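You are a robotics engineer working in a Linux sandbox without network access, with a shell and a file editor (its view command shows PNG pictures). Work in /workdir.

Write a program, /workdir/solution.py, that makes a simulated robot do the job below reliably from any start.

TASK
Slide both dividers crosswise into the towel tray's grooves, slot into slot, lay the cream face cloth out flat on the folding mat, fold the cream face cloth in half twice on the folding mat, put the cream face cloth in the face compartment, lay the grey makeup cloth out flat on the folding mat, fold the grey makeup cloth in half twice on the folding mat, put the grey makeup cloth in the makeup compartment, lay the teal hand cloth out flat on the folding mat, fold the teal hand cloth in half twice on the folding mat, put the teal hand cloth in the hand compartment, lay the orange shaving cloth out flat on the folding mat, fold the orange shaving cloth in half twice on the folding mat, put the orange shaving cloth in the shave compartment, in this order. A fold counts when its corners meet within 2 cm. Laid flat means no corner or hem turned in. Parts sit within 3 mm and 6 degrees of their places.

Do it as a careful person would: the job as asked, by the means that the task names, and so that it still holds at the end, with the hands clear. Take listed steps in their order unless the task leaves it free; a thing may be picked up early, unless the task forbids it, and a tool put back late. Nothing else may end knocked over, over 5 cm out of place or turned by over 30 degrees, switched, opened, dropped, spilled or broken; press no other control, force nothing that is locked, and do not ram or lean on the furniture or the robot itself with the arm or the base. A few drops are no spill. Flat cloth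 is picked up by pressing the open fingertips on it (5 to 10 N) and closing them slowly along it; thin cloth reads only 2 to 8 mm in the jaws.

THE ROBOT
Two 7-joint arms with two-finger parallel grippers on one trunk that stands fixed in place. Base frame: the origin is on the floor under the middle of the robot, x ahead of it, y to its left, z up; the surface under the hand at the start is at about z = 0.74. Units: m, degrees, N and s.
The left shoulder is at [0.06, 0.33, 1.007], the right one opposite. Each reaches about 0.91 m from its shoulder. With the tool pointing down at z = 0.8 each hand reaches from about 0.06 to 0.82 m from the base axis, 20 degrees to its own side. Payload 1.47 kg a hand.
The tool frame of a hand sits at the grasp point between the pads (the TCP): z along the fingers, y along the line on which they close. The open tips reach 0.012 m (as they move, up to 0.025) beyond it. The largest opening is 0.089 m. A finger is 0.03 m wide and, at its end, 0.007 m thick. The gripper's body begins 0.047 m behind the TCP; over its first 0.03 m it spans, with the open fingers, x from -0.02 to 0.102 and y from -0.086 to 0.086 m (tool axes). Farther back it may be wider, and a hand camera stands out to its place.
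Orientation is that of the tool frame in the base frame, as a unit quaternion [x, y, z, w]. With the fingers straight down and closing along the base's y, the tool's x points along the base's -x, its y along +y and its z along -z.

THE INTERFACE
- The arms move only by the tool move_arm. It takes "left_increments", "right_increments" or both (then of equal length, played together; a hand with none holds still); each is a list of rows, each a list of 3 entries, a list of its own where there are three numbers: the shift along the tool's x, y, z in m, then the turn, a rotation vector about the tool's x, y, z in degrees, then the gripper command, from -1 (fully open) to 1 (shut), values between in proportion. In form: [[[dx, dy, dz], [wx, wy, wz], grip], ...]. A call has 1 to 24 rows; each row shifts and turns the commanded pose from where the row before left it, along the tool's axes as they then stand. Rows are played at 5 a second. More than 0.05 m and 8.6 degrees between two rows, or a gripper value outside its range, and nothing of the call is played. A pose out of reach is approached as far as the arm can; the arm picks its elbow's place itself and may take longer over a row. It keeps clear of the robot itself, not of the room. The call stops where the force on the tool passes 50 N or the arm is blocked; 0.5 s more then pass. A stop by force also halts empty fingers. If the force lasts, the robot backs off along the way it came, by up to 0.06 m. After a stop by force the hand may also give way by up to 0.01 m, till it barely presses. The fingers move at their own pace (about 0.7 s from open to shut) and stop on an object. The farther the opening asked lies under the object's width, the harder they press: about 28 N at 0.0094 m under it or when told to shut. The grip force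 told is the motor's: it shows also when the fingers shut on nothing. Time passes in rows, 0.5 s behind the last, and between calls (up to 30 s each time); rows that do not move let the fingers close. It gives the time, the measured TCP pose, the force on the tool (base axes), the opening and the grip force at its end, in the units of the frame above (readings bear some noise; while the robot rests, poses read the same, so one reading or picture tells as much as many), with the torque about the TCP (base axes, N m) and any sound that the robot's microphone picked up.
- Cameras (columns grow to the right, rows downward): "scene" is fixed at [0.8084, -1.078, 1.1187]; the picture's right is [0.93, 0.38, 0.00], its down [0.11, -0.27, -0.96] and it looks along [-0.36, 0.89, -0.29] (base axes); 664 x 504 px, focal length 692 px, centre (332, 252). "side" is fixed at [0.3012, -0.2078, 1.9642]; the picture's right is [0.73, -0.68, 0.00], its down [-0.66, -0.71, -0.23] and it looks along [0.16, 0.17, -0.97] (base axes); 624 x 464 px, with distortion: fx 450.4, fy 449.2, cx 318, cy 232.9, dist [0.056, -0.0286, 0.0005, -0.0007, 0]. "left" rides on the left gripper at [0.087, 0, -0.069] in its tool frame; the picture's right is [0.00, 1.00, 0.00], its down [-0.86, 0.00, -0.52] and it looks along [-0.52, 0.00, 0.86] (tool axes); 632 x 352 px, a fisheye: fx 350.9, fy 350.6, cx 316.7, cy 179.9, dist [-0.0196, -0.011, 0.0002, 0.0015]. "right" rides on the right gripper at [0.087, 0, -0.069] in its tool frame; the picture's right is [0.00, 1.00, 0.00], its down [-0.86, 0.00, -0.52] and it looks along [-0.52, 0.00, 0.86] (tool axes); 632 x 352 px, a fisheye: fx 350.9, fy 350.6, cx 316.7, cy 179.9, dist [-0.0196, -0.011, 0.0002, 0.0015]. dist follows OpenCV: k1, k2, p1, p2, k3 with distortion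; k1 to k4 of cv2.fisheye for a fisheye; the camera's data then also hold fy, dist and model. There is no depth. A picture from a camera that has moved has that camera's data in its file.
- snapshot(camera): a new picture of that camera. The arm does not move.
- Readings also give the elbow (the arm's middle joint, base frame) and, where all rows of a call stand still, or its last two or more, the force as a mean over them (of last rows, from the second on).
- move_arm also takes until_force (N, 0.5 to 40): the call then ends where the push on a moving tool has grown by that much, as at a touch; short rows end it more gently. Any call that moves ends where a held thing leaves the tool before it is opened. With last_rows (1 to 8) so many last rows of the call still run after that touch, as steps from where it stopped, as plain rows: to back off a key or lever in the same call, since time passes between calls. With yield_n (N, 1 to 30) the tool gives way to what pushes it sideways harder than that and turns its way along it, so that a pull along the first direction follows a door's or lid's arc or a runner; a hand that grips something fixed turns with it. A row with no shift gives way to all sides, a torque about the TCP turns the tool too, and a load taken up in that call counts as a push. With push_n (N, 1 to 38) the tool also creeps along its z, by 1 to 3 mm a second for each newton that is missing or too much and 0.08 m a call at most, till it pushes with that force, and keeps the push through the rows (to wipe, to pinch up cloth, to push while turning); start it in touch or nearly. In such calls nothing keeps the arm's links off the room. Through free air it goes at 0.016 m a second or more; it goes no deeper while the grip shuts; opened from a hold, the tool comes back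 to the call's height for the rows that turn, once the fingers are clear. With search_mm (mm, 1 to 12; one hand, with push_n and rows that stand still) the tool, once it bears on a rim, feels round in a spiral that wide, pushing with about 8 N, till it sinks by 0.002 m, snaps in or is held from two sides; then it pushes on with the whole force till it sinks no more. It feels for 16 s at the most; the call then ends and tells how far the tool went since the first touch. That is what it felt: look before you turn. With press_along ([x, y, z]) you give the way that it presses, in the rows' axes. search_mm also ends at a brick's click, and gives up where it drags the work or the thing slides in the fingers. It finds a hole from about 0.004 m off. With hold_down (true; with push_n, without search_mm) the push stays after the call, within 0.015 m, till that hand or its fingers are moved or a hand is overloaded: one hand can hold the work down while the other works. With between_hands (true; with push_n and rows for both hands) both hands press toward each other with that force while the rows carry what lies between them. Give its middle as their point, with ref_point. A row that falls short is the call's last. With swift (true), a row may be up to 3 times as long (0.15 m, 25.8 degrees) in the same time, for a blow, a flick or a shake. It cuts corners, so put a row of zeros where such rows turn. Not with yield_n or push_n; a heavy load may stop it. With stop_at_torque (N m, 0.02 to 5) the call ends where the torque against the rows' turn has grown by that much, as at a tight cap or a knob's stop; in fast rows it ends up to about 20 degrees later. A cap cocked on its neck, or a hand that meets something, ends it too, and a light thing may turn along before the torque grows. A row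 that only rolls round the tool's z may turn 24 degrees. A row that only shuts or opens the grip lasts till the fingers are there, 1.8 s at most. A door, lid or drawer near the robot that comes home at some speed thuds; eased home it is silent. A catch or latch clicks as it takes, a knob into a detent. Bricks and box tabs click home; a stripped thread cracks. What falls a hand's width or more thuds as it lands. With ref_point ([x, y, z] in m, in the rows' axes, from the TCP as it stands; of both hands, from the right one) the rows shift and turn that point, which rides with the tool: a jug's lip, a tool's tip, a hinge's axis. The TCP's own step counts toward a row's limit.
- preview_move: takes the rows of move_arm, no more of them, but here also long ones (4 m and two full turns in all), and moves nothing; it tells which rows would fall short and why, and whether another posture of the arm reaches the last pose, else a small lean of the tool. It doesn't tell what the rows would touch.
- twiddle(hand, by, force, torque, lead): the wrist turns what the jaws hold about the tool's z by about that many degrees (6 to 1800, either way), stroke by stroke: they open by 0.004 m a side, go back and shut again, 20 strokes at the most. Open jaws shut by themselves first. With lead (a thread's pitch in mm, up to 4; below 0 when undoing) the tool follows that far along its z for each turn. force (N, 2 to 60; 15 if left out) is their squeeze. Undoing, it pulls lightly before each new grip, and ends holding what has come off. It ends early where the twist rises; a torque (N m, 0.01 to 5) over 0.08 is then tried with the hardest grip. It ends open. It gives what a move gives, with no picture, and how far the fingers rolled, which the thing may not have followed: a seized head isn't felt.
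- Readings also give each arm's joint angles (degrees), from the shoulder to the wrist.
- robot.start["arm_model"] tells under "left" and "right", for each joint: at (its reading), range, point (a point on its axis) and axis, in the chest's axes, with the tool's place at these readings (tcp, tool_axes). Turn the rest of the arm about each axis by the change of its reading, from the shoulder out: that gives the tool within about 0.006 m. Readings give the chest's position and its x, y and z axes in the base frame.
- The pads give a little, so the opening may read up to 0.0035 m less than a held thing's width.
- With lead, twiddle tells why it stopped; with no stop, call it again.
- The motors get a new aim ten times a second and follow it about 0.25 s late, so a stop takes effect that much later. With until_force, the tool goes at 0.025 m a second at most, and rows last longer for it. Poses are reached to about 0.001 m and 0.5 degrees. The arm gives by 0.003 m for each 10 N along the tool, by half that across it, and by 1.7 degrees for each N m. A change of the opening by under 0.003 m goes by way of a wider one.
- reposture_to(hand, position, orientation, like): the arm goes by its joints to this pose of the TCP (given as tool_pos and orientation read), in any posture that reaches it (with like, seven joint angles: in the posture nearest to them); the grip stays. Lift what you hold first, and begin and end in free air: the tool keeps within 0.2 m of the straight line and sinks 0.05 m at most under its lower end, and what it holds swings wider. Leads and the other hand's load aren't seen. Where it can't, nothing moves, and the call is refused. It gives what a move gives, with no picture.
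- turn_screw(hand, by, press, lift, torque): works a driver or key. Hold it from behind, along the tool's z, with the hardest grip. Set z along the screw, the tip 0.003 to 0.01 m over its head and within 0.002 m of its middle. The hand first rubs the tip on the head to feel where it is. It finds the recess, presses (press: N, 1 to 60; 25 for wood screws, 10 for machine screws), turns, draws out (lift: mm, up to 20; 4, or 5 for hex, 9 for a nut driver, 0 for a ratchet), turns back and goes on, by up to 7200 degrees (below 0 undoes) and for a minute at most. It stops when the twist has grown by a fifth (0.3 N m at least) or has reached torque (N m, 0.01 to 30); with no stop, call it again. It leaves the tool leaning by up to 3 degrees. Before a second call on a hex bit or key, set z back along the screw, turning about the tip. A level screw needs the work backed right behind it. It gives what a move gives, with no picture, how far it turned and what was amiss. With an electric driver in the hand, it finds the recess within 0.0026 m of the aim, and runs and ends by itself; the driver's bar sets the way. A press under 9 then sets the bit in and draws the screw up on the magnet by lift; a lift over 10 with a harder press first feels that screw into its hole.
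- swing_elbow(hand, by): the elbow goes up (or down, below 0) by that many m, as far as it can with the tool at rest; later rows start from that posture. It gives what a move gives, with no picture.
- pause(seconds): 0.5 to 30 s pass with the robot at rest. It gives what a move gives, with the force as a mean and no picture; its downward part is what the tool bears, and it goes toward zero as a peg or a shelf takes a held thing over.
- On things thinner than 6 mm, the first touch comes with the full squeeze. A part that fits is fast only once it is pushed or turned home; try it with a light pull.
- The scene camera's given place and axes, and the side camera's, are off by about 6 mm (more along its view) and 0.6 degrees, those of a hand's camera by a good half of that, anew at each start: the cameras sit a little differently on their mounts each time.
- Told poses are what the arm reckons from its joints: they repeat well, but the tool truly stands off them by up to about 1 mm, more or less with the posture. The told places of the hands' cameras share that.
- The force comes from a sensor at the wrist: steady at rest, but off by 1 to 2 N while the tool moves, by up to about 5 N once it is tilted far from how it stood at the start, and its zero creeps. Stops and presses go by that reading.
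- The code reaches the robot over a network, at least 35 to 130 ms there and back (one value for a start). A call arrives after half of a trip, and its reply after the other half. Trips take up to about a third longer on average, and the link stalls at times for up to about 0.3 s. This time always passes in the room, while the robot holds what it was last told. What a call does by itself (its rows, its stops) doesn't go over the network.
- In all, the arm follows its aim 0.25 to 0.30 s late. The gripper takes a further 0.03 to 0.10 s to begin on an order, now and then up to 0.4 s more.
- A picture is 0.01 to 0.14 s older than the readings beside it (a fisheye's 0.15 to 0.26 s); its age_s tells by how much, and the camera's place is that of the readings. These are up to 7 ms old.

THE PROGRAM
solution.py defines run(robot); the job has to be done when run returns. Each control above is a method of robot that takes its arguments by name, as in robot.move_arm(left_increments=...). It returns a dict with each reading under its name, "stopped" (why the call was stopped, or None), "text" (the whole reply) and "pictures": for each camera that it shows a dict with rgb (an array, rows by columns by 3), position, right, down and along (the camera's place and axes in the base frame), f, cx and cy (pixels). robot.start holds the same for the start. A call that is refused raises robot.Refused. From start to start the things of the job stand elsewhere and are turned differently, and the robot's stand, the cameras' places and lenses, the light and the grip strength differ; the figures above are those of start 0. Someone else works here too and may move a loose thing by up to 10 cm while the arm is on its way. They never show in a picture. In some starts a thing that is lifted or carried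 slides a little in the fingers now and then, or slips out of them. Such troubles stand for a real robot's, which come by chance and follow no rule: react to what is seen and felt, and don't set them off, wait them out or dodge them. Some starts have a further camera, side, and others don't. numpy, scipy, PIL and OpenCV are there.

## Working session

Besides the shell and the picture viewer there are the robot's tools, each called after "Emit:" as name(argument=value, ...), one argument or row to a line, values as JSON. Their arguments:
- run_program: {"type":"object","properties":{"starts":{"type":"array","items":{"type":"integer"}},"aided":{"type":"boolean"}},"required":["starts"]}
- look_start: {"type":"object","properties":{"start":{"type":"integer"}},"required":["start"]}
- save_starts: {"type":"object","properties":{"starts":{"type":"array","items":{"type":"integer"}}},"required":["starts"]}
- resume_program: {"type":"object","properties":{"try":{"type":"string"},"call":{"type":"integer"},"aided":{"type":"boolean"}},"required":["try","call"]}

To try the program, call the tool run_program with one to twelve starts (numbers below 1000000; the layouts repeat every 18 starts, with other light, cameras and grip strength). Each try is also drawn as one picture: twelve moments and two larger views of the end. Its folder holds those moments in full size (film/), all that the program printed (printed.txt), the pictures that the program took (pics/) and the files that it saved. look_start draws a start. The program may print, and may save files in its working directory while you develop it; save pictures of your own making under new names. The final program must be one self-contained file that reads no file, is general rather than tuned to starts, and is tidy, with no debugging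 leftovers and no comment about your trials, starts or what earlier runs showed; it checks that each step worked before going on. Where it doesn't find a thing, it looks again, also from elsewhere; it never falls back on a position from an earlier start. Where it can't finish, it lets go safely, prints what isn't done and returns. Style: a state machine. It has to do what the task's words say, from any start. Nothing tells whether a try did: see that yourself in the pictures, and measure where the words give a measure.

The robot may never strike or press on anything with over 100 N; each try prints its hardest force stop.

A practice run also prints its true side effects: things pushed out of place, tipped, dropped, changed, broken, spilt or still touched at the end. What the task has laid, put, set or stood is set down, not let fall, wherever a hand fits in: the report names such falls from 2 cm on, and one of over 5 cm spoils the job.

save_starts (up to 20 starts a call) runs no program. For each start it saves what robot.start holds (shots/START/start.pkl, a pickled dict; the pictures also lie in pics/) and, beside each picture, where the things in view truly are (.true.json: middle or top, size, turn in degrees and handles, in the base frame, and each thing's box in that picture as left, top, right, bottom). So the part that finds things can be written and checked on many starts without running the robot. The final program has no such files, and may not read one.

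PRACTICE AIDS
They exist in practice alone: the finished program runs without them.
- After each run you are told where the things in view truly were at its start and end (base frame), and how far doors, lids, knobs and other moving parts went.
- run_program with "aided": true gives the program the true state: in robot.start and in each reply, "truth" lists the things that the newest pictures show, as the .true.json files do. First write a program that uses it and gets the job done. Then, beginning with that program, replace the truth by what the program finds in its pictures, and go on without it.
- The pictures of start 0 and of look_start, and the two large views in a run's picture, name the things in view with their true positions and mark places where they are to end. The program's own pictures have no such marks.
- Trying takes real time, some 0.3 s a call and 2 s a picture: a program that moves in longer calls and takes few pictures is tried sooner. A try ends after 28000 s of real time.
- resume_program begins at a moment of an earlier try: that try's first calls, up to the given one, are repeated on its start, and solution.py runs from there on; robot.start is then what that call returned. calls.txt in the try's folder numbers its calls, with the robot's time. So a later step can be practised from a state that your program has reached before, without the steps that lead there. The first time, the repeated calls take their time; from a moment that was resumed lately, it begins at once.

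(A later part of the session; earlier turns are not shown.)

```bash
cd /workdir && ls && wc -l src/*.py
```

```text
b.sh
cache.pkl
cache2.pkl
counter
cv.py
e1.py
e2.py
e3.py
ed.py
f1v.py
final_042.py
inhand.py
insp.py
last.py
lay.py
lib.py
lint.py
load.txt
mk.py
mk2.py
mont.py
pics
pics.py
rows.pkl
runs
seq.sh
shots
solution.py
sq.sh
src
src_034
src_036
src_039
src_040
st.py
start0
t1.py
t10.py
t11.py
t12.py
t13.py
t14.py
t15.py
t16.py
t17.py
t18.py
t19.py
t2.py
t20.py
t21.py
t22.py
t23.py
t24.py
t25.py
t26.py
t27.py
t28.py
t29.py
t3.py
t30.py
t31.py
t32.py
t33.py
t34.py
t35.py
t36.py
t37.py
t38.py
t39.py
t4.py
t40.py
t41.py
t42.py
t5.py
t6.py
t7.py
t8.py
t9.py
tr.sh
tt.py
tx.sh
unused.py
v
    91 src/a_head.py
   242 src/b_motion.py
    64 src/base0.py
   205 src/c_vision.py
   199 src/d_eyes.py
    32 src/dev.py
    74 src/e_outline.py
   798 src/g_job.py
    43 src/kin.py
    12 src/p1.py
    34 src/p2.py
    65 src/p3.py
    38 src/p4.py
    24 src/p5.py
    42 src/p6.py
    19 src/p7.py
    22 src/p8.py
    44 src/q.py
     3 src/x1.py
    17 src/x2.py
     6 src/x3.py
     5 src/x4.py
  2079 total
```

```bash
cd /workdir && cat src/a_head.py src/b_motion.py
```

```text
"""Fits the two dividers into the towel tray, then lays out, folds and stows the four cloths."""
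import re
from collections import Counter
from contextlib import suppress
from enum import Enum, auto

import cv2
import numpy as np
from scipy import ndimage, optimize
from scipy.spatial.transform import Rotation

HANDS = ("left", "right")
SIDE = {"left": 1, "right": -1}
FULL_OPEN, ARM_LENGTH, FOLDED_LENGTH, HAND_LENGTH = 0.089, 0.711, 0.215, 0.272
TABLE_Z, MAT_Z, FLOOR_Z, RIM_Z, DIVIDER_Z = 0.740, 0.743, 0.745, 0.780, 0.789
CLEAR_Z = 0.85
CAMERA_FROM_TIPS = (0.087, 0.0, -0.081)
SLABS = {"mat": ((0.1495, 0.1845), MAT_Z), "tray": ((0.1865, 0.1765), RIM_Z)}
SURFACES = {"mat": ("mat",), "tray": ("tray", "wall")}
DIVIDERS = {"short": 0.334, "long": 0.354}
DIVIDER_HEIGHT, GRIP_DEPTH = 0.045, 0.021
GRIP_OFFSET = {"short": 0.0, "long": 0.025}
DIP_OFFSETS = ((-0.003, 0.0), (-0.0035, -0.0015), (-0.0035, 0.0015), (-0.001, 0.0), (-0.0055, 0.0))
CLOTH_SIDE, CORNER_GAP, REFOLDS = 0.255, 0.0195, 6
COMPARTMENTS = {"cream": "face", "grey": "makeup", "teal": "hand", "orange": "shave"}

# For each fold: how deep the hem is taken, how far beyond the fingertips it lies once smoothed out,
# and how far to the side it is laid to make up for the shift of the upper layers in the next step.
HALF_DEPTH, HALF_OVERHANG, HALF_LEAD = 0.022, {"left": 0.006, "right": 0.010}, 0.0085
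QUARTER_DEPTH, QUARTER_OVERHANG, QUARTER_LEAD = 0.0345, 0.0218, -0.0055
STOW_DEPTH, STOW_LEAN = 0.064, 27

# Colours relative to the table: log brightness, red over green, yellow over blue.
TONES = {
    "table": (-0.10, 0.00, 0.00), "mat": (-0.80, -0.11, -0.28), "tray": (-0.45, 0.22, 0.45),
    "cream": (-0.10, 0.03, 0.115), "grey": (-0.50, -0.025, -0.135), "teal": (-0.55, -0.67, -0.41),
    "orange": (-0.75, 0.55, 0.80), "wall": (-1.30, 0.37, 0.79), "divider": (-1.30, 0.19, 0.06),
}


class Trouble(Exception):
    """A step that cannot be completed."""


class Interrupted(Exception):
    """A move that ended early, as when a held thing slips out."""


def unit(v):
    v = np.asarray(v, float)
    return v / (np.linalg.norm(v) + 1e-12)


def heading(v):
    return float(np.degrees(np.arctan2(v[1], v[0])))


def direction(degrees):
    return np.array([np.cos(np.radians(degrees)), np.sin(np.radians(degrees))])


def left_of(v):
    return np.array([-v[1], v[0]])


def wrap(degrees, period=360.0):
    return (degrees + period / 2) % period - period / 2


def distance(a, b):
    return float(np.linalg.norm(np.asarray(a) - np.asarray(b)))


def extent(points):
    """The largest distance between two of the points."""
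    return max(distance(a, b) for a in points for b in points)


def meeting(a, way_a, b, way_b):
    """Where two lines, each given by a point and a direction, cross."""
    return a + way_a * ((b - a) @ left_of(way_b)) / (way_a @ left_of(way_b) + 1e-9)


def lifted(xy, z):
    return np.concatenate([xy, np.full(np.shape(xy)[:-1] + (1,), z)], -1)


def other(hand):
    return "right" if hand == "left" else "left"


# ---------------------------------------------------------------- motion

def pose(xy, z, az, width, lean=(0.0, 0.0)):
    """A hand's state: fingertip place, azimuth of its camera side, lean of the fingers (degrees toward x, y), opening."""
    return np.array([xy[0], xy[1], z, az, lean[0], lean[1], width], float)


def changed(p, xy=None, z=None, az=None, width=None, lean=None):
    return pose(p[:2] if xy is None else xy, p[2] if z is None else z, p[3] if az is None else az,
                p[6] if width is None else width, p[4:6] if lean is None else lean)


def shifted(p, xy=(0.0, 0.0), z=0.0, **others):
    return changed(p, xy=p[:2] + xy, z=p[2] + z, **others)


def backed(p, by):
    """The pose drawn back along its fingers."""
    return p - np.r_[rotation_of(p).apply([0, 0, by]), 0, 0, 0, 0]


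def rotation_of(p):
    return Rotation.from_rotvec([p[5], -p[4], 0], degrees=True) * Rotation.from_euler("xz", [180, p[3]], degrees=True)


def tip_reach(width):
    """How far the fingertips stand beyond the TCP; they swing on links of 55 mm."""
    return np.sqrt(0.055 ** 2 - (width / 2 - 0.009) ** 2) - 0.030


def tcp_of(p):
    return p[:3] - rotation_of(p).apply([0, 0, tip_reach(p[6])])


def camera_pose(xy, z, az, lean=0.0):
    """The pose of the open hand that brings its camera to a place."""
    p = pose(xy, z, az, FULL_OPEN, lean * direction(az))
    return p - np.r_[rotation_of(p).apply(CAMERA_FROM_TIPS), 0, 0, 0, 0]


def grip_command(width):
    return float(np.clip(1 - 2 * width / FULL_OPEN, -1, 1))


class Arm:
    """Kinematics of one arm."""

    def __init__(self, start, hand):
        model = start["arm_model"][hand]
        axes, origin = np.array(start["chest axes"]).T, np.array(start["chest position"])
        self.at, self.range = np.array(model["at"]), np.array(model["range"])
        self.points = np.array(model["point"]) @ axes.T + origin
        self.axes = np.array([unit(axes @ a) for a in model["axis"]])
        self.tcp = axes @ model["tcp"] + origin
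        self.tool = Rotation.from_matrix(axes @ np.array(model["tool_axes"]).T).as_matrix()
        self.shoulder = self.points[0, :2]

    def forward(self, joints):
        turn, shift, points, axes = np.eye(3), np.zeros(3), [], []
        steps = Rotation.from_rotvec(self.axes * np.radians(joints - self.at)[:, None]).as_matrix()
        for point, axis, step in zip(self.points, self.axes, steps):
            points.append(turn @ point + shift)
            axes.append(turn @ axis)
            shift, turn = shift + turn @ (point - step @ point), turn @ step
        return turn @ self.tcp + shift, turn @ self.tool, np.array(points), np.array(axes)

    def posture(self, p, swing):
        """Joint angles that reach a pose with the elbow up, or swung aside by so many degrees of the first joint."""
        goal = rotation_of(p).as_matrix()
        rest = np.array([self.outward(p[:2]) * self.axes[0, 2] + swing, 10, -swing, 100, 0, 70, 0])
        joints = rest.copy()
        for i in range(60):
            tcp, tool, points, axes = self.forward(joints)
            error = np.r_[tcp_of(p) - tcp, 0.3 * Rotation.from_matrix(goal @ tool.T).as_rotvec()]
            jac = np.vstack([np.cross(axes, tcp - points).T, 0.3 * axes.T])
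            inverse = jac.T @ np.linalg.inv(jac @ jac.T + 1e-4 * np.eye(6))
            step = np.degrees(inverse @ error)
            if i < 45:
                step += (np.eye(7) - inverse @ jac) @ ((rest - joints) * [0.1, 0.02, 0.2, 0.02, 0.05, 0.05, 0.02])
            step *= min(1.0, 15 / (np.abs(step).max() + 1e-9))
            joints = np.clip(joints + step, self.range[:, 0] + 5, self.range[:, 1] - 5)
        return joints

    def outward(self, xy):
        return heading(np.asarray(xy) - self.shoulder)

    def azimuth(self, xy, az, period=360.0):
        """The azimuth equal to az (up to the period) that is nearest to the middle of the wrist's range."""
        return self.outward(xy) + wrap(az - self.outward(xy), period)

    def lean(self, xy, z=MAT_Z, wanted=(0.0, 0.0)):
        """The lean of the fingers, nearest to the wanted one, with which the arm reaches a place."""
        reach = np.asarray(xy) - self.shoulder
        leans = wanted + np.outer(np.arange(0, 70, 0.5), unit(reach))
        fingers = Rotation.from_rotvec(leans @ [[0, -1, 0], [1, 0, 0]], degrees=True).apply([0, 0, -1])
        stretch = np.linalg.norm(lifted(xy, z) - HAND_LENGTH * fingers - self.points[0], axis=1)
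        lean = leans[np.maximum(stretch, ARM_LENGTH - 0.06 * np.clip(z - MAT_Z, 0, 0.15)).argmin()]
        nearest = np.sqrt(max(FOLDED_LENGTH ** 2 - (z + HAND_LENGTH - self.points[0, 2]) ** 2, 0))
        too_near = np.degrees((nearest - np.linalg.norm(reach)) / HAND_LENGTH) + lean @ unit(reach)
        return lean - unit(reach) * max(too_near, 0)

    def reaching(self, p):
        return changed(p, lean=self.lean(p[:2], p[2], p[4:6]))

    def overhead(self, xy, z, az=None, lean=28.0):
        """A pose from which the camera looks down on a place."""
        az = self.outward(xy) if az is None else az
        place = xy - 0.04 * direction(az)
        limit = 0.69 + 0.25 * np.sin(np.radians(lean)) * (direction(az) @ unit(place - self.shoulder))
        place = self.shoulder + unit(place - self.shoulder) * np.clip(distance(place, self.shoulder), 0.22, limit)
        return pose(place, z, az, FULL_OPEN, lean * direction(az))


class Hands:
    """Moves both hands along straight legs between poses and keeps track of what was commanded."""

    def __init__(self, robot):
        self.robot, self.reading = robot, robot.start
        self.arms = {hand: Arm(robot.start, hand) for hand in HANDS}
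        self.at = {}
        for hand in HANDS:
            self.resync(hand, 0.0 if self.width(hand) < 0.015 else self.width(hand))

    def width(self, hand):
        return self.reading[hand + "_grip_width"]

    def force(self, hand):
        return np.array(self.reading[hand + "_force"])

    def torque(self, hand):
        return np.array(self.reading[hand + "_ft_torque"])

    def holds(self, hand):
        return self.at[hand][6] == 0 and 0.0008 < self.width(hand) < 0.026

    def position(self, hand):
        return self.reading[hand + "_tool_pos"] + self.rotation(hand).apply([0, 0, tip_reach(self.width(hand))])

    def rotation(self, hand):
        return Rotation.from_quat(self.reading[hand + "_orientation"])

    def measured(self, hand):
        place, turn = self.position(hand), self.rotation(hand)
        fingers = turn.apply([0, 0, 1])
        lean = unit(fingers[:2]) * np.degrees(np.arctan2(np.linalg.norm(fingers[:2]), -fingers[2]))
        upright = Rotation.from_rotvec([lean[1], -lean[0], 0], degrees=True).inv() * turn
        az = self.arms[hand].azimuth(place[:2], heading(upright.apply([1, 0, 0])))
        return pose(place, place[2], az, self.width(hand), lean)

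    def resync(self, hand, width):
        self.at[hand] = changed(self.measured(hand), width=width)

    def reposture(self, hand, goal, swing=0.0):
        with suppress(self.robot.Refused):
            self.reading = self.robot.reposture_to(
                hand=hand, position=tcp_of(goal).tolist(), orientation=rotation_of(goal).as_quat().tolist(),
                like=self.arms[hand].posture(goal, swing).tolist())
            self.at[hand] = changed(goal, width=self.at[hand][6])

    def travel(self, **goals):
        """Brings hands to their goals by way of the free air above the table; tells whether they got there."""
        goals = {hand: self.arms[hand].reaching(p) for hand, p in goals.items()}
        legs = [{hand: changed(p, z=max(p[2], CLEAR_Z)) for hand, p in goals.items()}]
        if min(self.at[hand][2] for hand in goals) < CLEAR_Z - 0.01:
            legs.insert(0, {hand: changed(self.at[hand], z=max(self.at[hand][2], CLEAR_Z)) for hand in goals})
        if any(self.holds(hand) for hand in goals):
            self.carry(*legs, goals, goals)
        else:
            self.move(*legs, dict(goals, step=0.04), goals, swift=True)
        for hand, goal in goals.items():
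            if not self.arrived(hand, goal) or (self.wound_up(hand) and not self.holds(hand)):
                self.move({hand: changed(self.at[hand], z=max(self.at[hand][2], CLEAR_Z + 0.06))})
                self.reposture(hand, self.arms[hand].reaching(changed(goal, z=max(goal[2], CLEAR_Z + 0.06))))
                self.move({hand: goal})
            self.resync(hand, goal[6])
        return all(self.arrived(hand, goal, slack=2) for hand, goal in goals.items())

    def wound_up(self, hand):
        """Whether the first joint, which the third can undo, has drifted far from the way that the arm points."""
        arm = self.arms[hand]
        return abs(self.reading[hand + "_joint angles"][0] * arm.axes[0, 2] - arm.outward(self.at[hand][:2])) > 60

    def arrived(self, hand, goal, slack=1):
        return (distance(self.reading[hand + "_tool_pos"], tcp_of(goal)) < 0.006 * slack
                and (self.rotation(hand) * rotation_of(goal).inv()).magnitude() < np.radians(4) * slack)

    def move(self, *legs, **options):
        """Each leg maps hands to poses; "step" is its pace in m a row and "rows" its least length.

        Returns whether the whole way was played."""
        used = [hand for hand in HANDS if any(hand in leg for leg in legs)]
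        pace, turn_pace = (0.07, 20.0) if options.get("swift") else (0.046, 8.2)
        track = {hand: [self.at[hand]] for hand in used}
        for leg in legs:
            spans = {hand: self.arms[hand].reaching(leg[hand]) - track[hand][-1] if hand in leg else np.zeros(7)
                     for hand in used}
            count = int(np.ceil(max([leg.get("rows", 1)] + [max(
                np.linalg.norm(s[:3]) / leg.get("step", pace),
                (np.linalg.norm(s[3:6]) + 0.3 * min(abs(s[3]), np.linalg.norm(s[4:6]))) / turn_pace)
                for s in spans.values()])))
            for hand in used:
                first = track[hand][-1]
                track[hand] += [first + spans[hand] * (k + 1) / count for k in range(count)]
        rows = [dict(zip(used, poses)) for poses in zip(*track.values())][1:]
        self.play({hand: track[hand][:25] for hand in used}, options)
        stop, short, done = self.reading["stopped"], self.fell_short(), 24
        if stop:
            if "left the tool" not in stop or any(self.at[hand][6] == 0 for hand in used):
                return False
            done = int(re.search(r"\d+", stop)[0]) - 1
        elif short:
            done = int(re.search(r"\d+", short)[0])
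            if any(distance(self.reading[hand + "_tool_pos"], tcp_of(p)) > 0.012 for hand, p in rows[done - 1].items()):
                return False
        return not rows[done:] or self.move(*rows[done:], **options)

    def fell_short(self):
        return next((text for key, text in self.reading.items() if "out of reach" in key), None)

    def carry(self, *legs, **options):
        if not self.move(*legs, **options):
            raise Interrupted

    def play(self, track, options):
        rows = {}
        for hand, poses in track.items():
            turns = [rotation_of(p) for p in poses]
            rows[hand + "_increments"] = [
                [ra.inv().apply(tcp_of(b) - tcp_of(a)).round(6).tolist(),
                 (ra.inv() * rb).as_rotvec(degrees=True).round(4).tolist(), grip_command(b[6])]
                for a, b, ra, rb in zip(poses, poses[1:], turns, turns[1:])]
        self.reading = self.robot.move_arm(**rows, **options)
        for hand, poses in track.items():
            self.at[hand] = poses[-1]
            if self.reading["stopped"] or self.fell_short():
                self.resync(hand, poses[-1][6])
            elif "push_n" in options:
                fingers = rotation_of(poses[-1]).apply([0, 0, 1])
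                crept = (self.position(hand) - poses[-1][:3] - 0.0003 * self.force(hand)) @ fingers
                self.at[hand] = poses[-1] + np.r_[crept * fingers, 0, 0, 0, 0]
```

```bash
cd /workdir && sed -n 1,420p src/g_job.py
```

```text
# ---------------------------------------------------------------- the job

SURVEY_POSES = {hand: pose((0.5, 0.3 * side - 0.03), 1.17, 0, FULL_OPEN, (28, 0)) for hand, side in SIDE.items()}
LOOK_SHIFTS = ((0.0, 0.0), (-0.08, 0.15), (-0.08, -0.15), (0.08, 0.0))


class State(Enum):
    SURVEY = auto()
    TAKE_DIVIDER = auto()
    INSERT_DIVIDER = auto()
    REGRIP_DIVIDER = auto()
    SEAT_DIVIDER = auto()
    FIND_CLOTH = auto()
    DRAW_OUT = auto()
    FISH_OUT = auto()
    CLEAR_MAT = auto()
    OPEN_UP = auto()
    INSPECT = auto()
    SPREAD = auto()
    SLIDE = auto()
    FOLD_ONCE = auto()
    CHECK_HALF = auto()
    FOLD_AGAIN = auto()
    CHECK_QUARTER = auto()
    STOW = auto()
    CHECK_STOWED = auto()
    UNFOLD = auto()
    RECOVER = auto()
    NEXT_ITEM = auto()
    REVIEW = auto()
    DONE = auto()


class Job:
    """The state machine: each state has a method of its name, which returns the next state."""

    def __init__(self, robot):
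        self.robot = robot
        self.hands = Hands(robot)
        self.arms = self.hands.arms
        self.eyes = Eyes(robot, self.hands)
        self.todo = list(DIVIDERS) + list(COMPARTMENTS)
        self.visits = Counter()
        self.quarters, self.stands, self.places, self.gaps = {}, {}, {}, {}
        self.watched = self.watch_pose = self.mat_views = None
        self.cloth = self.pair = self.corners = self.frame = self.tops = self.handle = None
        self.spreads = self.slides = self.misses = 0

    @property
    def item(self):
        return self.todo[0]

    @property
    def mat(self):
        return self.eyes.slabs["mat"]

    @property
    def tray(self):
        return self.eyes.slabs["tray"]

    def run(self):
        state = State.SURVEY
        try:
            while state is not State.DONE:
                state = self.step(state)
        except Trouble as reason:
            left = [f"the {item} divider" if item in DIVIDERS else f"the {item} cloth" for item in self.todo]
            print("Not done:", ", ".join(left) or "the last check", "-", reason)
        finally:
            self.withdraw()

    def step(self, state):
        key = state, len(self.todo)
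        self.visits[key] += 1
        if self.visits[key] > {State.INSPECT: 80, State.SPREAD: 45}.get(state, 24):
            raise Trouble(f"no success at the step {state.name.lower()}")
        try:
            return getattr(self, state.name.lower())()
        except (Interrupted, self.robot.Refused):
            return state if state in (State.SURVEY, State.REVIEW) else State.RECOVER

    def tries(self, state):
        return self.visits[state, len(self.todo)]

    def next_item(self):
        self.todo.pop(0)
        if not self.todo:
            return State.REVIEW
        return State.TAKE_DIVIDER if self.item in DIVIDERS else State.CLEAR_MAT

    def withdraw(self):
        """Sets down what is still held and takes the hands clear."""
        hands = self.hands
        holding = [hand for hand in HANDS if self.hands.holds(hand)]
        with suppress(Interrupted):
            if holding and self.item in DIVIDERS:
                self.stand_on_mat()
            elif holding:
                hands.move({hand: changed(hands.at[hand], z=MAT_Z + 0.03) for hand in holding}, until_force=8)
        hands.move({hand: changed(hands.at[hand], width=max(hands.at[hand][6], 0.025)) for hand in HANDS})
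        hands.travel(**{hand: changed(hands.at[hand], z=max(hands.at[hand][2], 1.0)) for hand in HANDS})

    # ------------------------------------------------------------ looking

    def aside(self, hand):
        """Where a hand waits while the other one works on the mat."""
        return pose(self.mat.at(0.02, 0.42 * SIDE[hand]), 1.03, 60 * SIDE[hand], FULL_OPEN)

    def step_aside(self, hand):
        if not self.hands.arrived(hand, self.aside(hand)):
            self.hands.travel(**{hand: self.aside(hand)})

    def look_at_table(self, shift=(0.0, 0.0)):
        return self.eyes.look(*HANDS, **{hand: shifted(SURVEY_POSES[hand], shift) for hand in HANDS})

    def look_at_mat(self, ahead=0.0, height=0.335):
        return self.eyes.look(*HANDS, **{hand: pose(self.mat.at(ahead, 0.125 * side), MAT_Z + height, 90 * side,
                                                    FULL_OPEN, (0, 8 * side)) for hand, side in SIDE.items()})

    def above_tray(self, az):
        return self.arms["right"].overhead(self.tray.centre + 0.02 * direction(az), 1.04, az, 25)

    def look_at_tray(self, az, **others):
        """Measures the tray from above with the right hand's camera, following it if it was moved."""
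        width = 0 if self.hands.holds("right") else FULL_OPEN
        for _ in range(4):
            before = self.tray.centre
            view, = self.eyes.look("right", right=changed(self.above_tray(az), width=width), **others)
            if self.eyes.update("tray", [view]) and distance(before, self.tray.centre) < 0.02:
                return view
        raise Trouble("the tray isn't in sight")

    def beside_tray(self):
        """A pose from which the left hand's camera watches the tray."""
        return pose(self.tray.centre + (0, 0.30), 1.0, 90, FULL_OPEN, (0, -22))

    def watch_tray(self):
        """Follows small shifts of the tray with the left hand's camera; tells whether it is still near its place."""
        misfit, seen = fit_slab(self.tray, "tray", [self.eyes.snap("left")])
        before, self.watched = self.watched or seen, seen
        if misfit > 0.012 or distance(seen.centre, self.tray.centre) > 0.018 or abs(seen.yaw - self.tray.yaw) > 3:
            return False
        self.eyes.slabs["tray"] = self.tray.placed(*self.tray.centre + seen.centre - before.centre,
                                                   self.tray.yaw + seen.yaw - before.yaw)
        return True

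    def survey(self):
        for hand in sorted(HANDS, key=lambda h: SIDE[h] * self.hands.at[h][1]):
            self.hands.reposture(hand, SURVEY_POSES[hand])
        views = self.look_at_table(LOOK_SHIFTS[(self.tries(State.SURVEY) - 1) % len(LOOK_SHIFTS)])
        if not all(self.eyes.update(name, views, afresh=True) for name in SLABS):
            return State.SURVEY
        views += self.look_at_mat()
        views += self.eyes.look(*HANDS, left=self.arms["left"].overhead(self.mat.centre, 1.0, -80),
                                right=self.above_tray(-90))
        views += self.eyes.look("right", left=self.beside_tray(), right=self.above_tray(0))
        for az in (90, 150 + self.arms["right"].outward(self.tray.centre)):
            views += self.eyes.look("right", right=self.above_tray(az))
        self.eyes.update("tray", views[-4:], afresh=True)
        self.eyes.calibrate(views)
        if any(fit_slab(slab, name, views)[0] > 0.003 for name, slab in self.eyes.slabs.items()):
            return State.SURVEY
        self.eyes.mark_table()
        self.quarters = read_labels(views[-3], self.tray)
        self.stands = dict.fromkeys(DIVIDERS, self.eyes.spot_dividers(views[:2]))
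        self.note_cloths(views[:2])
        return State.TAKE_DIVIDER

    def note_cloths(self, views):
        grid = table_grid(0.76)
        rgb = composite(views, grid)
        for colour in COMPARTMENTS:
            blob = grid.blob(shows(rgb, colour) & (self.eyes.table.outside(grid.xy) < -0.01), 0.04)
            self.places[colour] = grid.xy[blob].mean(0) if blob.any() else None

    # ------------------------------------------------------------ dividers

    def groove_azimuth(self):
        """The hand's azimuth along the grooves of the divider whose turn it is."""
        return wrap(self.tray.yaw + 90 * (self.item == "short") + 35, 180) - 35

    def aim_at_tray(self):
        """Measures the tray with the hand turned as it will be for the divider, and begins to watch it."""
        self.look_at_tray(self.groove_azimuth(), left=self.beside_tray())
        if distance(self.hands.at["left"][:2], self.beside_tray()[:2]) > 0.02:
            self.hands.travel(left=self.beside_tray())
        self.watched, self.watch_pose = None, self.hands.at["left"]
        self.watch_tray()

    def take_divider(self):
        """Finds the divider near the place where it was last, or else searches the table, and lifts it by its middle."""
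        def measures(edge, name):
            return abs(2 * edge.half[0] - DIVIDERS[name]) < 0.006 and self.tray.outside(edge.midline(1)).min() > 0

        arm, (centre, yaw) = self.arms["right"], self.stands[self.item]
        shift = np.array(LOOK_SHIFTS[self.misses % len(LOOK_SHIFTS)])
        centre = centre + shift * (1, 0.4)
        self.aim_at_tray()
        for _ in range(3):
            if self.mat.local(centre)[1] > -0.3:
                self.step_aside("left")
            view, = self.eyes.look("right", right=arm.overhead(centre, 0.93, arm.azimuth(centre, yaw + 90, 180), 31))
            edges = [edge for edge in top_edges(view, centre) if self.stands_loose(edge)
                     and not any(measures(edge, name) for name in DIVIDERS if name != self.item)]
            if not edges:
                break
            edge = min(edges, key=lambda e: abs(2 * e.half[0] - DIVIDERS[self.item]))
            if measures(edge, self.item) and abs(edge.local(view.place[:2])[1]) < 0.05:
                self.stands[self.item], self.misses = (edge.centre, edge.yaw), 0
                return State.INSERT_DIVIDER if self.lift_divider(edge.centre, edge.yaw) else State.TAKE_DIVIDER
            if edge.half[0] > 0.14 and distance(edge.centre, centre) < 0.02:
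                return State.REGRIP_DIVIDER if self.lift_divider(edge.centre, edge.yaw) else State.TAKE_DIVIDER
            centre, yaw = edge.centre, edge.yaw
        self.misses += 1
        if self.misses % len(LOOK_SHIFTS) == 0:
            self.stands[self.item] = self.eyes.spot_dividers(self.look_at_table())
        return State.TAKE_DIVIDER

    def stands_loose(self, edge):
        """Whether a streak is neither one of the tray's walls nor a divider that already sits."""
        points = edge.midline(0.5)
        seated = self.item == "long" and np.abs(self.tray.local(points)[:, 0]).max() < 0.015
        return not seated and np.abs(self.tray.outside(points)).max() > 0.015

    def lift_divider(self, centre, yaw):
        arm, hands = self.arms["right"], self.hands
        az = wrap(yaw + 35, 180) - 35
        place = centre - GRIP_OFFSET[self.item] * direction(az)
        grip = pose(place, DIVIDER_Z - GRIP_DEPTH, az, 0.019, arm.lean(place))
        hands.travel(right=backed(grip, 0.062))
        if not hands.move(dict(right=grip, step=0.005), until_force=5) and hands.at["right"][2] > RIM_Z + 0.002:
            return False
        grip = hands.at["right"]
        hands.move(dict(right=changed(grip, width=0), rows=2))
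        if not 0.002 < hands.width("right") < 0.009:
            hands.move(dict(right=grip))
            return False
        hands.carry(dict(right=backed(hands.at["right"], 0.03), step=0.015),
                    dict(right=changed(hands.at["right"], z=0.845), step=0.025))
        return True

    def insert_divider(self):
        """Wiggles one end into its groove, keeps it pushed against the wall, and wiggles the other end in."""
        hands, half = self.hands, DIVIDERS[self.item] / 2
        ahead, aside = DIP_OFFSETS[self.tries(State.REGRIP_DIVIDER) % len(DIP_OFFSETS)]

        def holding(farther, z, pitch, sway=0.0, **pace):
            """The leg that brings the divider's leading lower corner to this height, so much farther than it dips."""
            az = self.groove_azimuth()
            corner = self.tray.centre + (half + ahead + farther) * direction(az) + (aside + sway) * direction(az + 90)
            p = pose(corner, z, az, 0, -pitch * direction(az))
            p[:3] -= rotation_of(p).apply([half + GRIP_OFFSET[self.item], 0, DIVIDER_HEIGHT - GRIP_DEPTH])
            return dict(right=p, **pace)

        def wiggle(first, last, swings):
            return [holding(*stage, 0.0025 * np.sin(k * np.pi / 4), step=0.005)
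                    for k, stage in enumerate(np.linspace(first, last, 8 * swings + 1))]

        hover, dipped = holding(0, RIM_Z + 0.02, 5), RIM_Z - 0.014
        hands.carry(dict(right=changed(hands.at["right"], xy=hover["right"])), hover, dict(hover, left=self.watch_pose))
        if not self.watch_tray():
            self.aim_at_tray()
            return State.INSERT_DIVIDER
        hands.resync("right", 0)
        free = hands.torque("right")
        entered = hands.move(hover, *wiggle((0, RIM_Z, 5), (0, dipped, 5), 2), until_force=7)
        torque = hands.torque("right") - free
        self.note("dip", entered, torque)
        if not entered or torque[:2] @ direction(self.groove_azimuth() + 90) < -0.2:
            return State.REGRIP_DIVIDER
        hands.move(holding(0.005, dipped, 4, step=0.002), *wiggle((0.0065, dipped, 2.5), (0.009, dipped, 0), 2),
                   until_force=12)
        self.note("level", hands.force("right"), hands.torque("right") - free)
        hands.move(holding(0.0085, FLOOR_Z - 0.002, 0, step=0.005), until_force=8)
        height = hands.position("right")[2] + GRIP_DEPTH - DIVIDER_Z
        self.note("down", height, hands.force("right"))
        if height > 0.014 and hands.holds("right"):
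            return State.REGRIP_DIVIDER
        hands.move(dict(right=changed(hands.at["right"], width=0.02)))
        return State.SEAT_DIVIDER

    def regrip_divider(self):
        """Stands the divider on the mat, which sets it level again, so that it can be taken anew."""
        if not self.hands.holds("right"):
            raise Interrupted
        self.stand_on_mat()
        return State.TAKE_DIVIDER

    def stand_on_mat(self):
        hands, place = self.hands, self.mat.at(0.03, 0.03)
        hands.carry(dict(right=changed(hands.at["right"], z=0.845), step=0.015))
        self.step_aside("left")
        az = self.mat.yaw - 90
        over = pose(place - GRIP_OFFSET[self.item] * direction(az), 0.845, az, 0)
        hands.carry(dict(right=changed(over, xy=hands.at["right"])), dict(right=over),
                    dict(right=changed(over, z=0.81), step=0.025))
        hands.move(dict(right=changed(over, z=MAT_Z + 0.005), step=0.005), until_force=8)
        loose = shifted(hands.at["right"], z=0.003, width=0.009)
        hands.move(dict(right=loose, rows=4), dict(right=changed(loose, width=0.019), rows=2),
                   dict(right=shifted(loose, z=0.06, width=0.019), step=0.02))
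        self.stands[self.item] = place, az

    def note(self, *what):
        pass

    def seat_divider(self):
        """Presses the divider home near both ends, which also measures its height, and looks at it."""
        hands, az = self.hands, self.groove_azimuth()
        middle, heights = hands.at["right"][:2] + GRIP_OFFSET[self.item] * direction(az), []
        for side in (1, -1):
            over = pose(middle + 0.11 * side * direction(az), DIVIDER_Z + 0.035, az, 0)
            hands.move(dict(right=changed(hands.at["right"], z=over[2]), step=0.02), dict(right=over, rows=3))
            hands.move(dict(right=changed(over, z=DIVIDER_Z + 0.014), step=0.005),
                       dict(right=changed(over, z=DIVIDER_Z - 0.008), step=0.002), until_force=6)
            heights.append(hands.position("right")[2] - DIVIDER_Z)
        self.note("seat", np.round(heights, 4))
        view = self.look_at_tray(0)
        if max(heights) > 0.004 and self.lift_divider(middle, az):
            return State.REGRIP_DIVIDER
        if np.abs(heights).max() < 0.004 and self.divider_sits(self.item, view):
            return State.NEXT_ITEM
        return State.TAKE_DIVIDER

    def divider_sits(self, name, view):
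        """Whether the divider's top edge, less yellow than the tray, runs along the tray's middle line."""
        strip = Grid(self.tray.centre, (0.15, 0.02), DIVIDER_Z, yaw=self.tray.yaw + 90 * (name == "short"))
        halves = np.array([np.nanmedian(half, 0) for half in np.array_split(tones(view.sample(strip.points))[..., 2], 2)])
        dips = ndimage.uniform_filter1d(np.percentile(halves, 70, axis=1)[:, None] - halves, 5)
        self.note("sits", dips.max(1), dips.argmax(1) - 20)
        return dips.max(1).min() > 0.09 and np.abs(dips.argmax(1) - 20).max() <= 4

    # ------------------------------------------------------------ gripping cloth

    def pinch(self, **poses):
        """Presses the open fingertips on the cloth and closes them along it; after a miss they begin farther apart."""
        hands = self.hands
        start = {hand: backed(changed(p, width=p[6] + 0.008 * min(self.misses, 2)), 0.010) for hand, p in poses.items()}
        shut = {hand: changed(p, width=0) for hand, p in start.items()}
        twisted = {hand: changed(p, az=p[3] + 1.5) for hand, p in shut.items()}
        closing = dict(start, rows=3), dict(twisted, rows=5), dict(shut, rows=3)
        pressed = hands.travel(**start) and hands.move(*closing, push_n=7)
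        self.note("pinch", *[hands.width(hand) for hand in poses])
        self.misses = 0 if pressed and all(map(hands.holds, poses)) else self.misses + 1
        if self.misses:
            raise Interrupted

    def scoop(self, edges, inward, depth, thickness, least):
        """Takes all layers at an edge: one fingertip presses on them while the other closes in from the mat.

        edges maps each hand to its place on the edge and its azimuth. Jaws that hold less than the least width
        have missed a layer and let go again. Returns whether the cloth is held."""
        def closing(share, **pace):
            leg = {}
            for hand, (edge, az) in edges.items():
                width = (depth + np.clip(-0.006 - self.mat.outside(edge), -0.003, 0.006)) * share
                gap = max(width, 1.7 * thickness)
                leg[hand] = pose(edge + inward * (depth - gap / 2), MAT_Z + thickness / 2 + 0.004, az, width,
                                 inward * np.degrees(np.arcsin(thickness / (gap + 0.007))))
            return dict(leg, **pace)

        hands = self.hands
        if not hands.travel(**{hand: self.aside(hand) for hand in HANDS} | closing(1)):
            return False
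        hands.move(closing(1, rows=4), *map(closing, np.linspace(0.88, 0, 8)), closing(0, rows=3), push_n=7)
        self.note("scoop", *[hands.width(hand) for hand in edges])
        held = all(hands.holds(h) and hands.width(h) > least and np.linalg.norm(hands.force(h)[:2]) < 20 for h in edges)
        if not held:
            self.let_go(edges, -inward, depth + 0.01, 0.0)
        return held

    def let_go(self, holding, outward, width=0.02, sweep=0.035):
        """Opens, and strokes outward with the inner finger, which turns the held hem out."""
        at = {hand: shifted(self.hands.at[hand], (width - 0.02) / 2 * outward, width=width) for hand in holding}
        self.hands.move(dict({h: shifted(p, z=0.004) for h, p in at.items()}, rows=3),
                        dict({h: shifted(p, sweep * outward, 0.008) for h, p in at.items()}, step=0.01),
                        dict({h: shifted(p, 1.15 * sweep * outward, 0.06) for h, p in at.items()}, step=0.03))

    def lay_down(self, span, length):
        """Lifts the cloth by both hands till it hangs free, and draws it down across the mat, away from the robot."""
        hands, mat = self.hands, self.mat
        first = dict(hands.at)
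        line = first["left"][:2] - first["right"][:2]
        turn = wrap(mat.yaw + 90 - heading(line))
        begin = mat.local((first["left"][:2] + first["right"][:2]) / 2)

        def both(middle, height, share=1.0, **pace):
            reach = direction(heading(line) + turn * share) * np.interp(share, (0, 1), (np.linalg.norm(line), span)) / 2
            places = {hand: mat.at(middle) + side * reach for hand, side in SIDE.items()}
            return dict({hand: pose(xy, MAT_Z + height, first[hand][3] + turn * share, 0, first[hand][4:6] * (1 - share))
                         for hand, xy in places.items()}, **pace)

        hands.carry(*[both(begin + ((-0.05, 0) - begin) * s, 0.22 * s, s * s) for s in (0.2, 0.4, 0.6, 0.8, 1.0)],
                    both((-0.19, 0), 0.27), both((-0.19, 0), 0.27))
        end = length - 0.135
        hands.carry(both((end - 0.035, 0), 0.06, step=0.035), both((end, 0), 0.012, step=0.025))
        self.let_go(HANDS, mat.axes[0])

    def recover(self):
        """Sets down on the mat whatever is still held after a broken-off move."""
        holding = [hand for hand in HANDS if self.hands.holds(hand)]
        if self.item in DIVIDERS:
            if holding:
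                return State.REGRIP_DIVIDER
            self.stands[self.item] = self.hands.at["right"][:2], self.hands.at["right"][3]
            return State.TAKE_DIVIDER
        hands = self.hands
        raised = [hand for hand in holding if hands.at[hand][2] > MAT_Z + 0.04]
        if len(raised) == 2:
            self.lay_down(distance(hands.at["left"][:2], hands.at["right"][:2]), 0.23)
            return State.INSPECT
        if raised:
            self.step_aside(other(raised[0]))
            self.trail(raised[0], hands.at[raised[0]][3])
            return State.OPEN_UP
        shut = [hand for hand in HANDS if hands.at[hand][6] == 0] or HANDS
        self.places[self.item] = np.mean([hands.at[hand][:2] for hand in shut], 0)
        self.let_go(shut, np.zeros(2), width=0.05)
        return State.INSPECT if self.mat.outside(self.places[self.item]) < 0.02 else State.FIND_CLOTH

    # ------------------------------------------------------------ laying out
```

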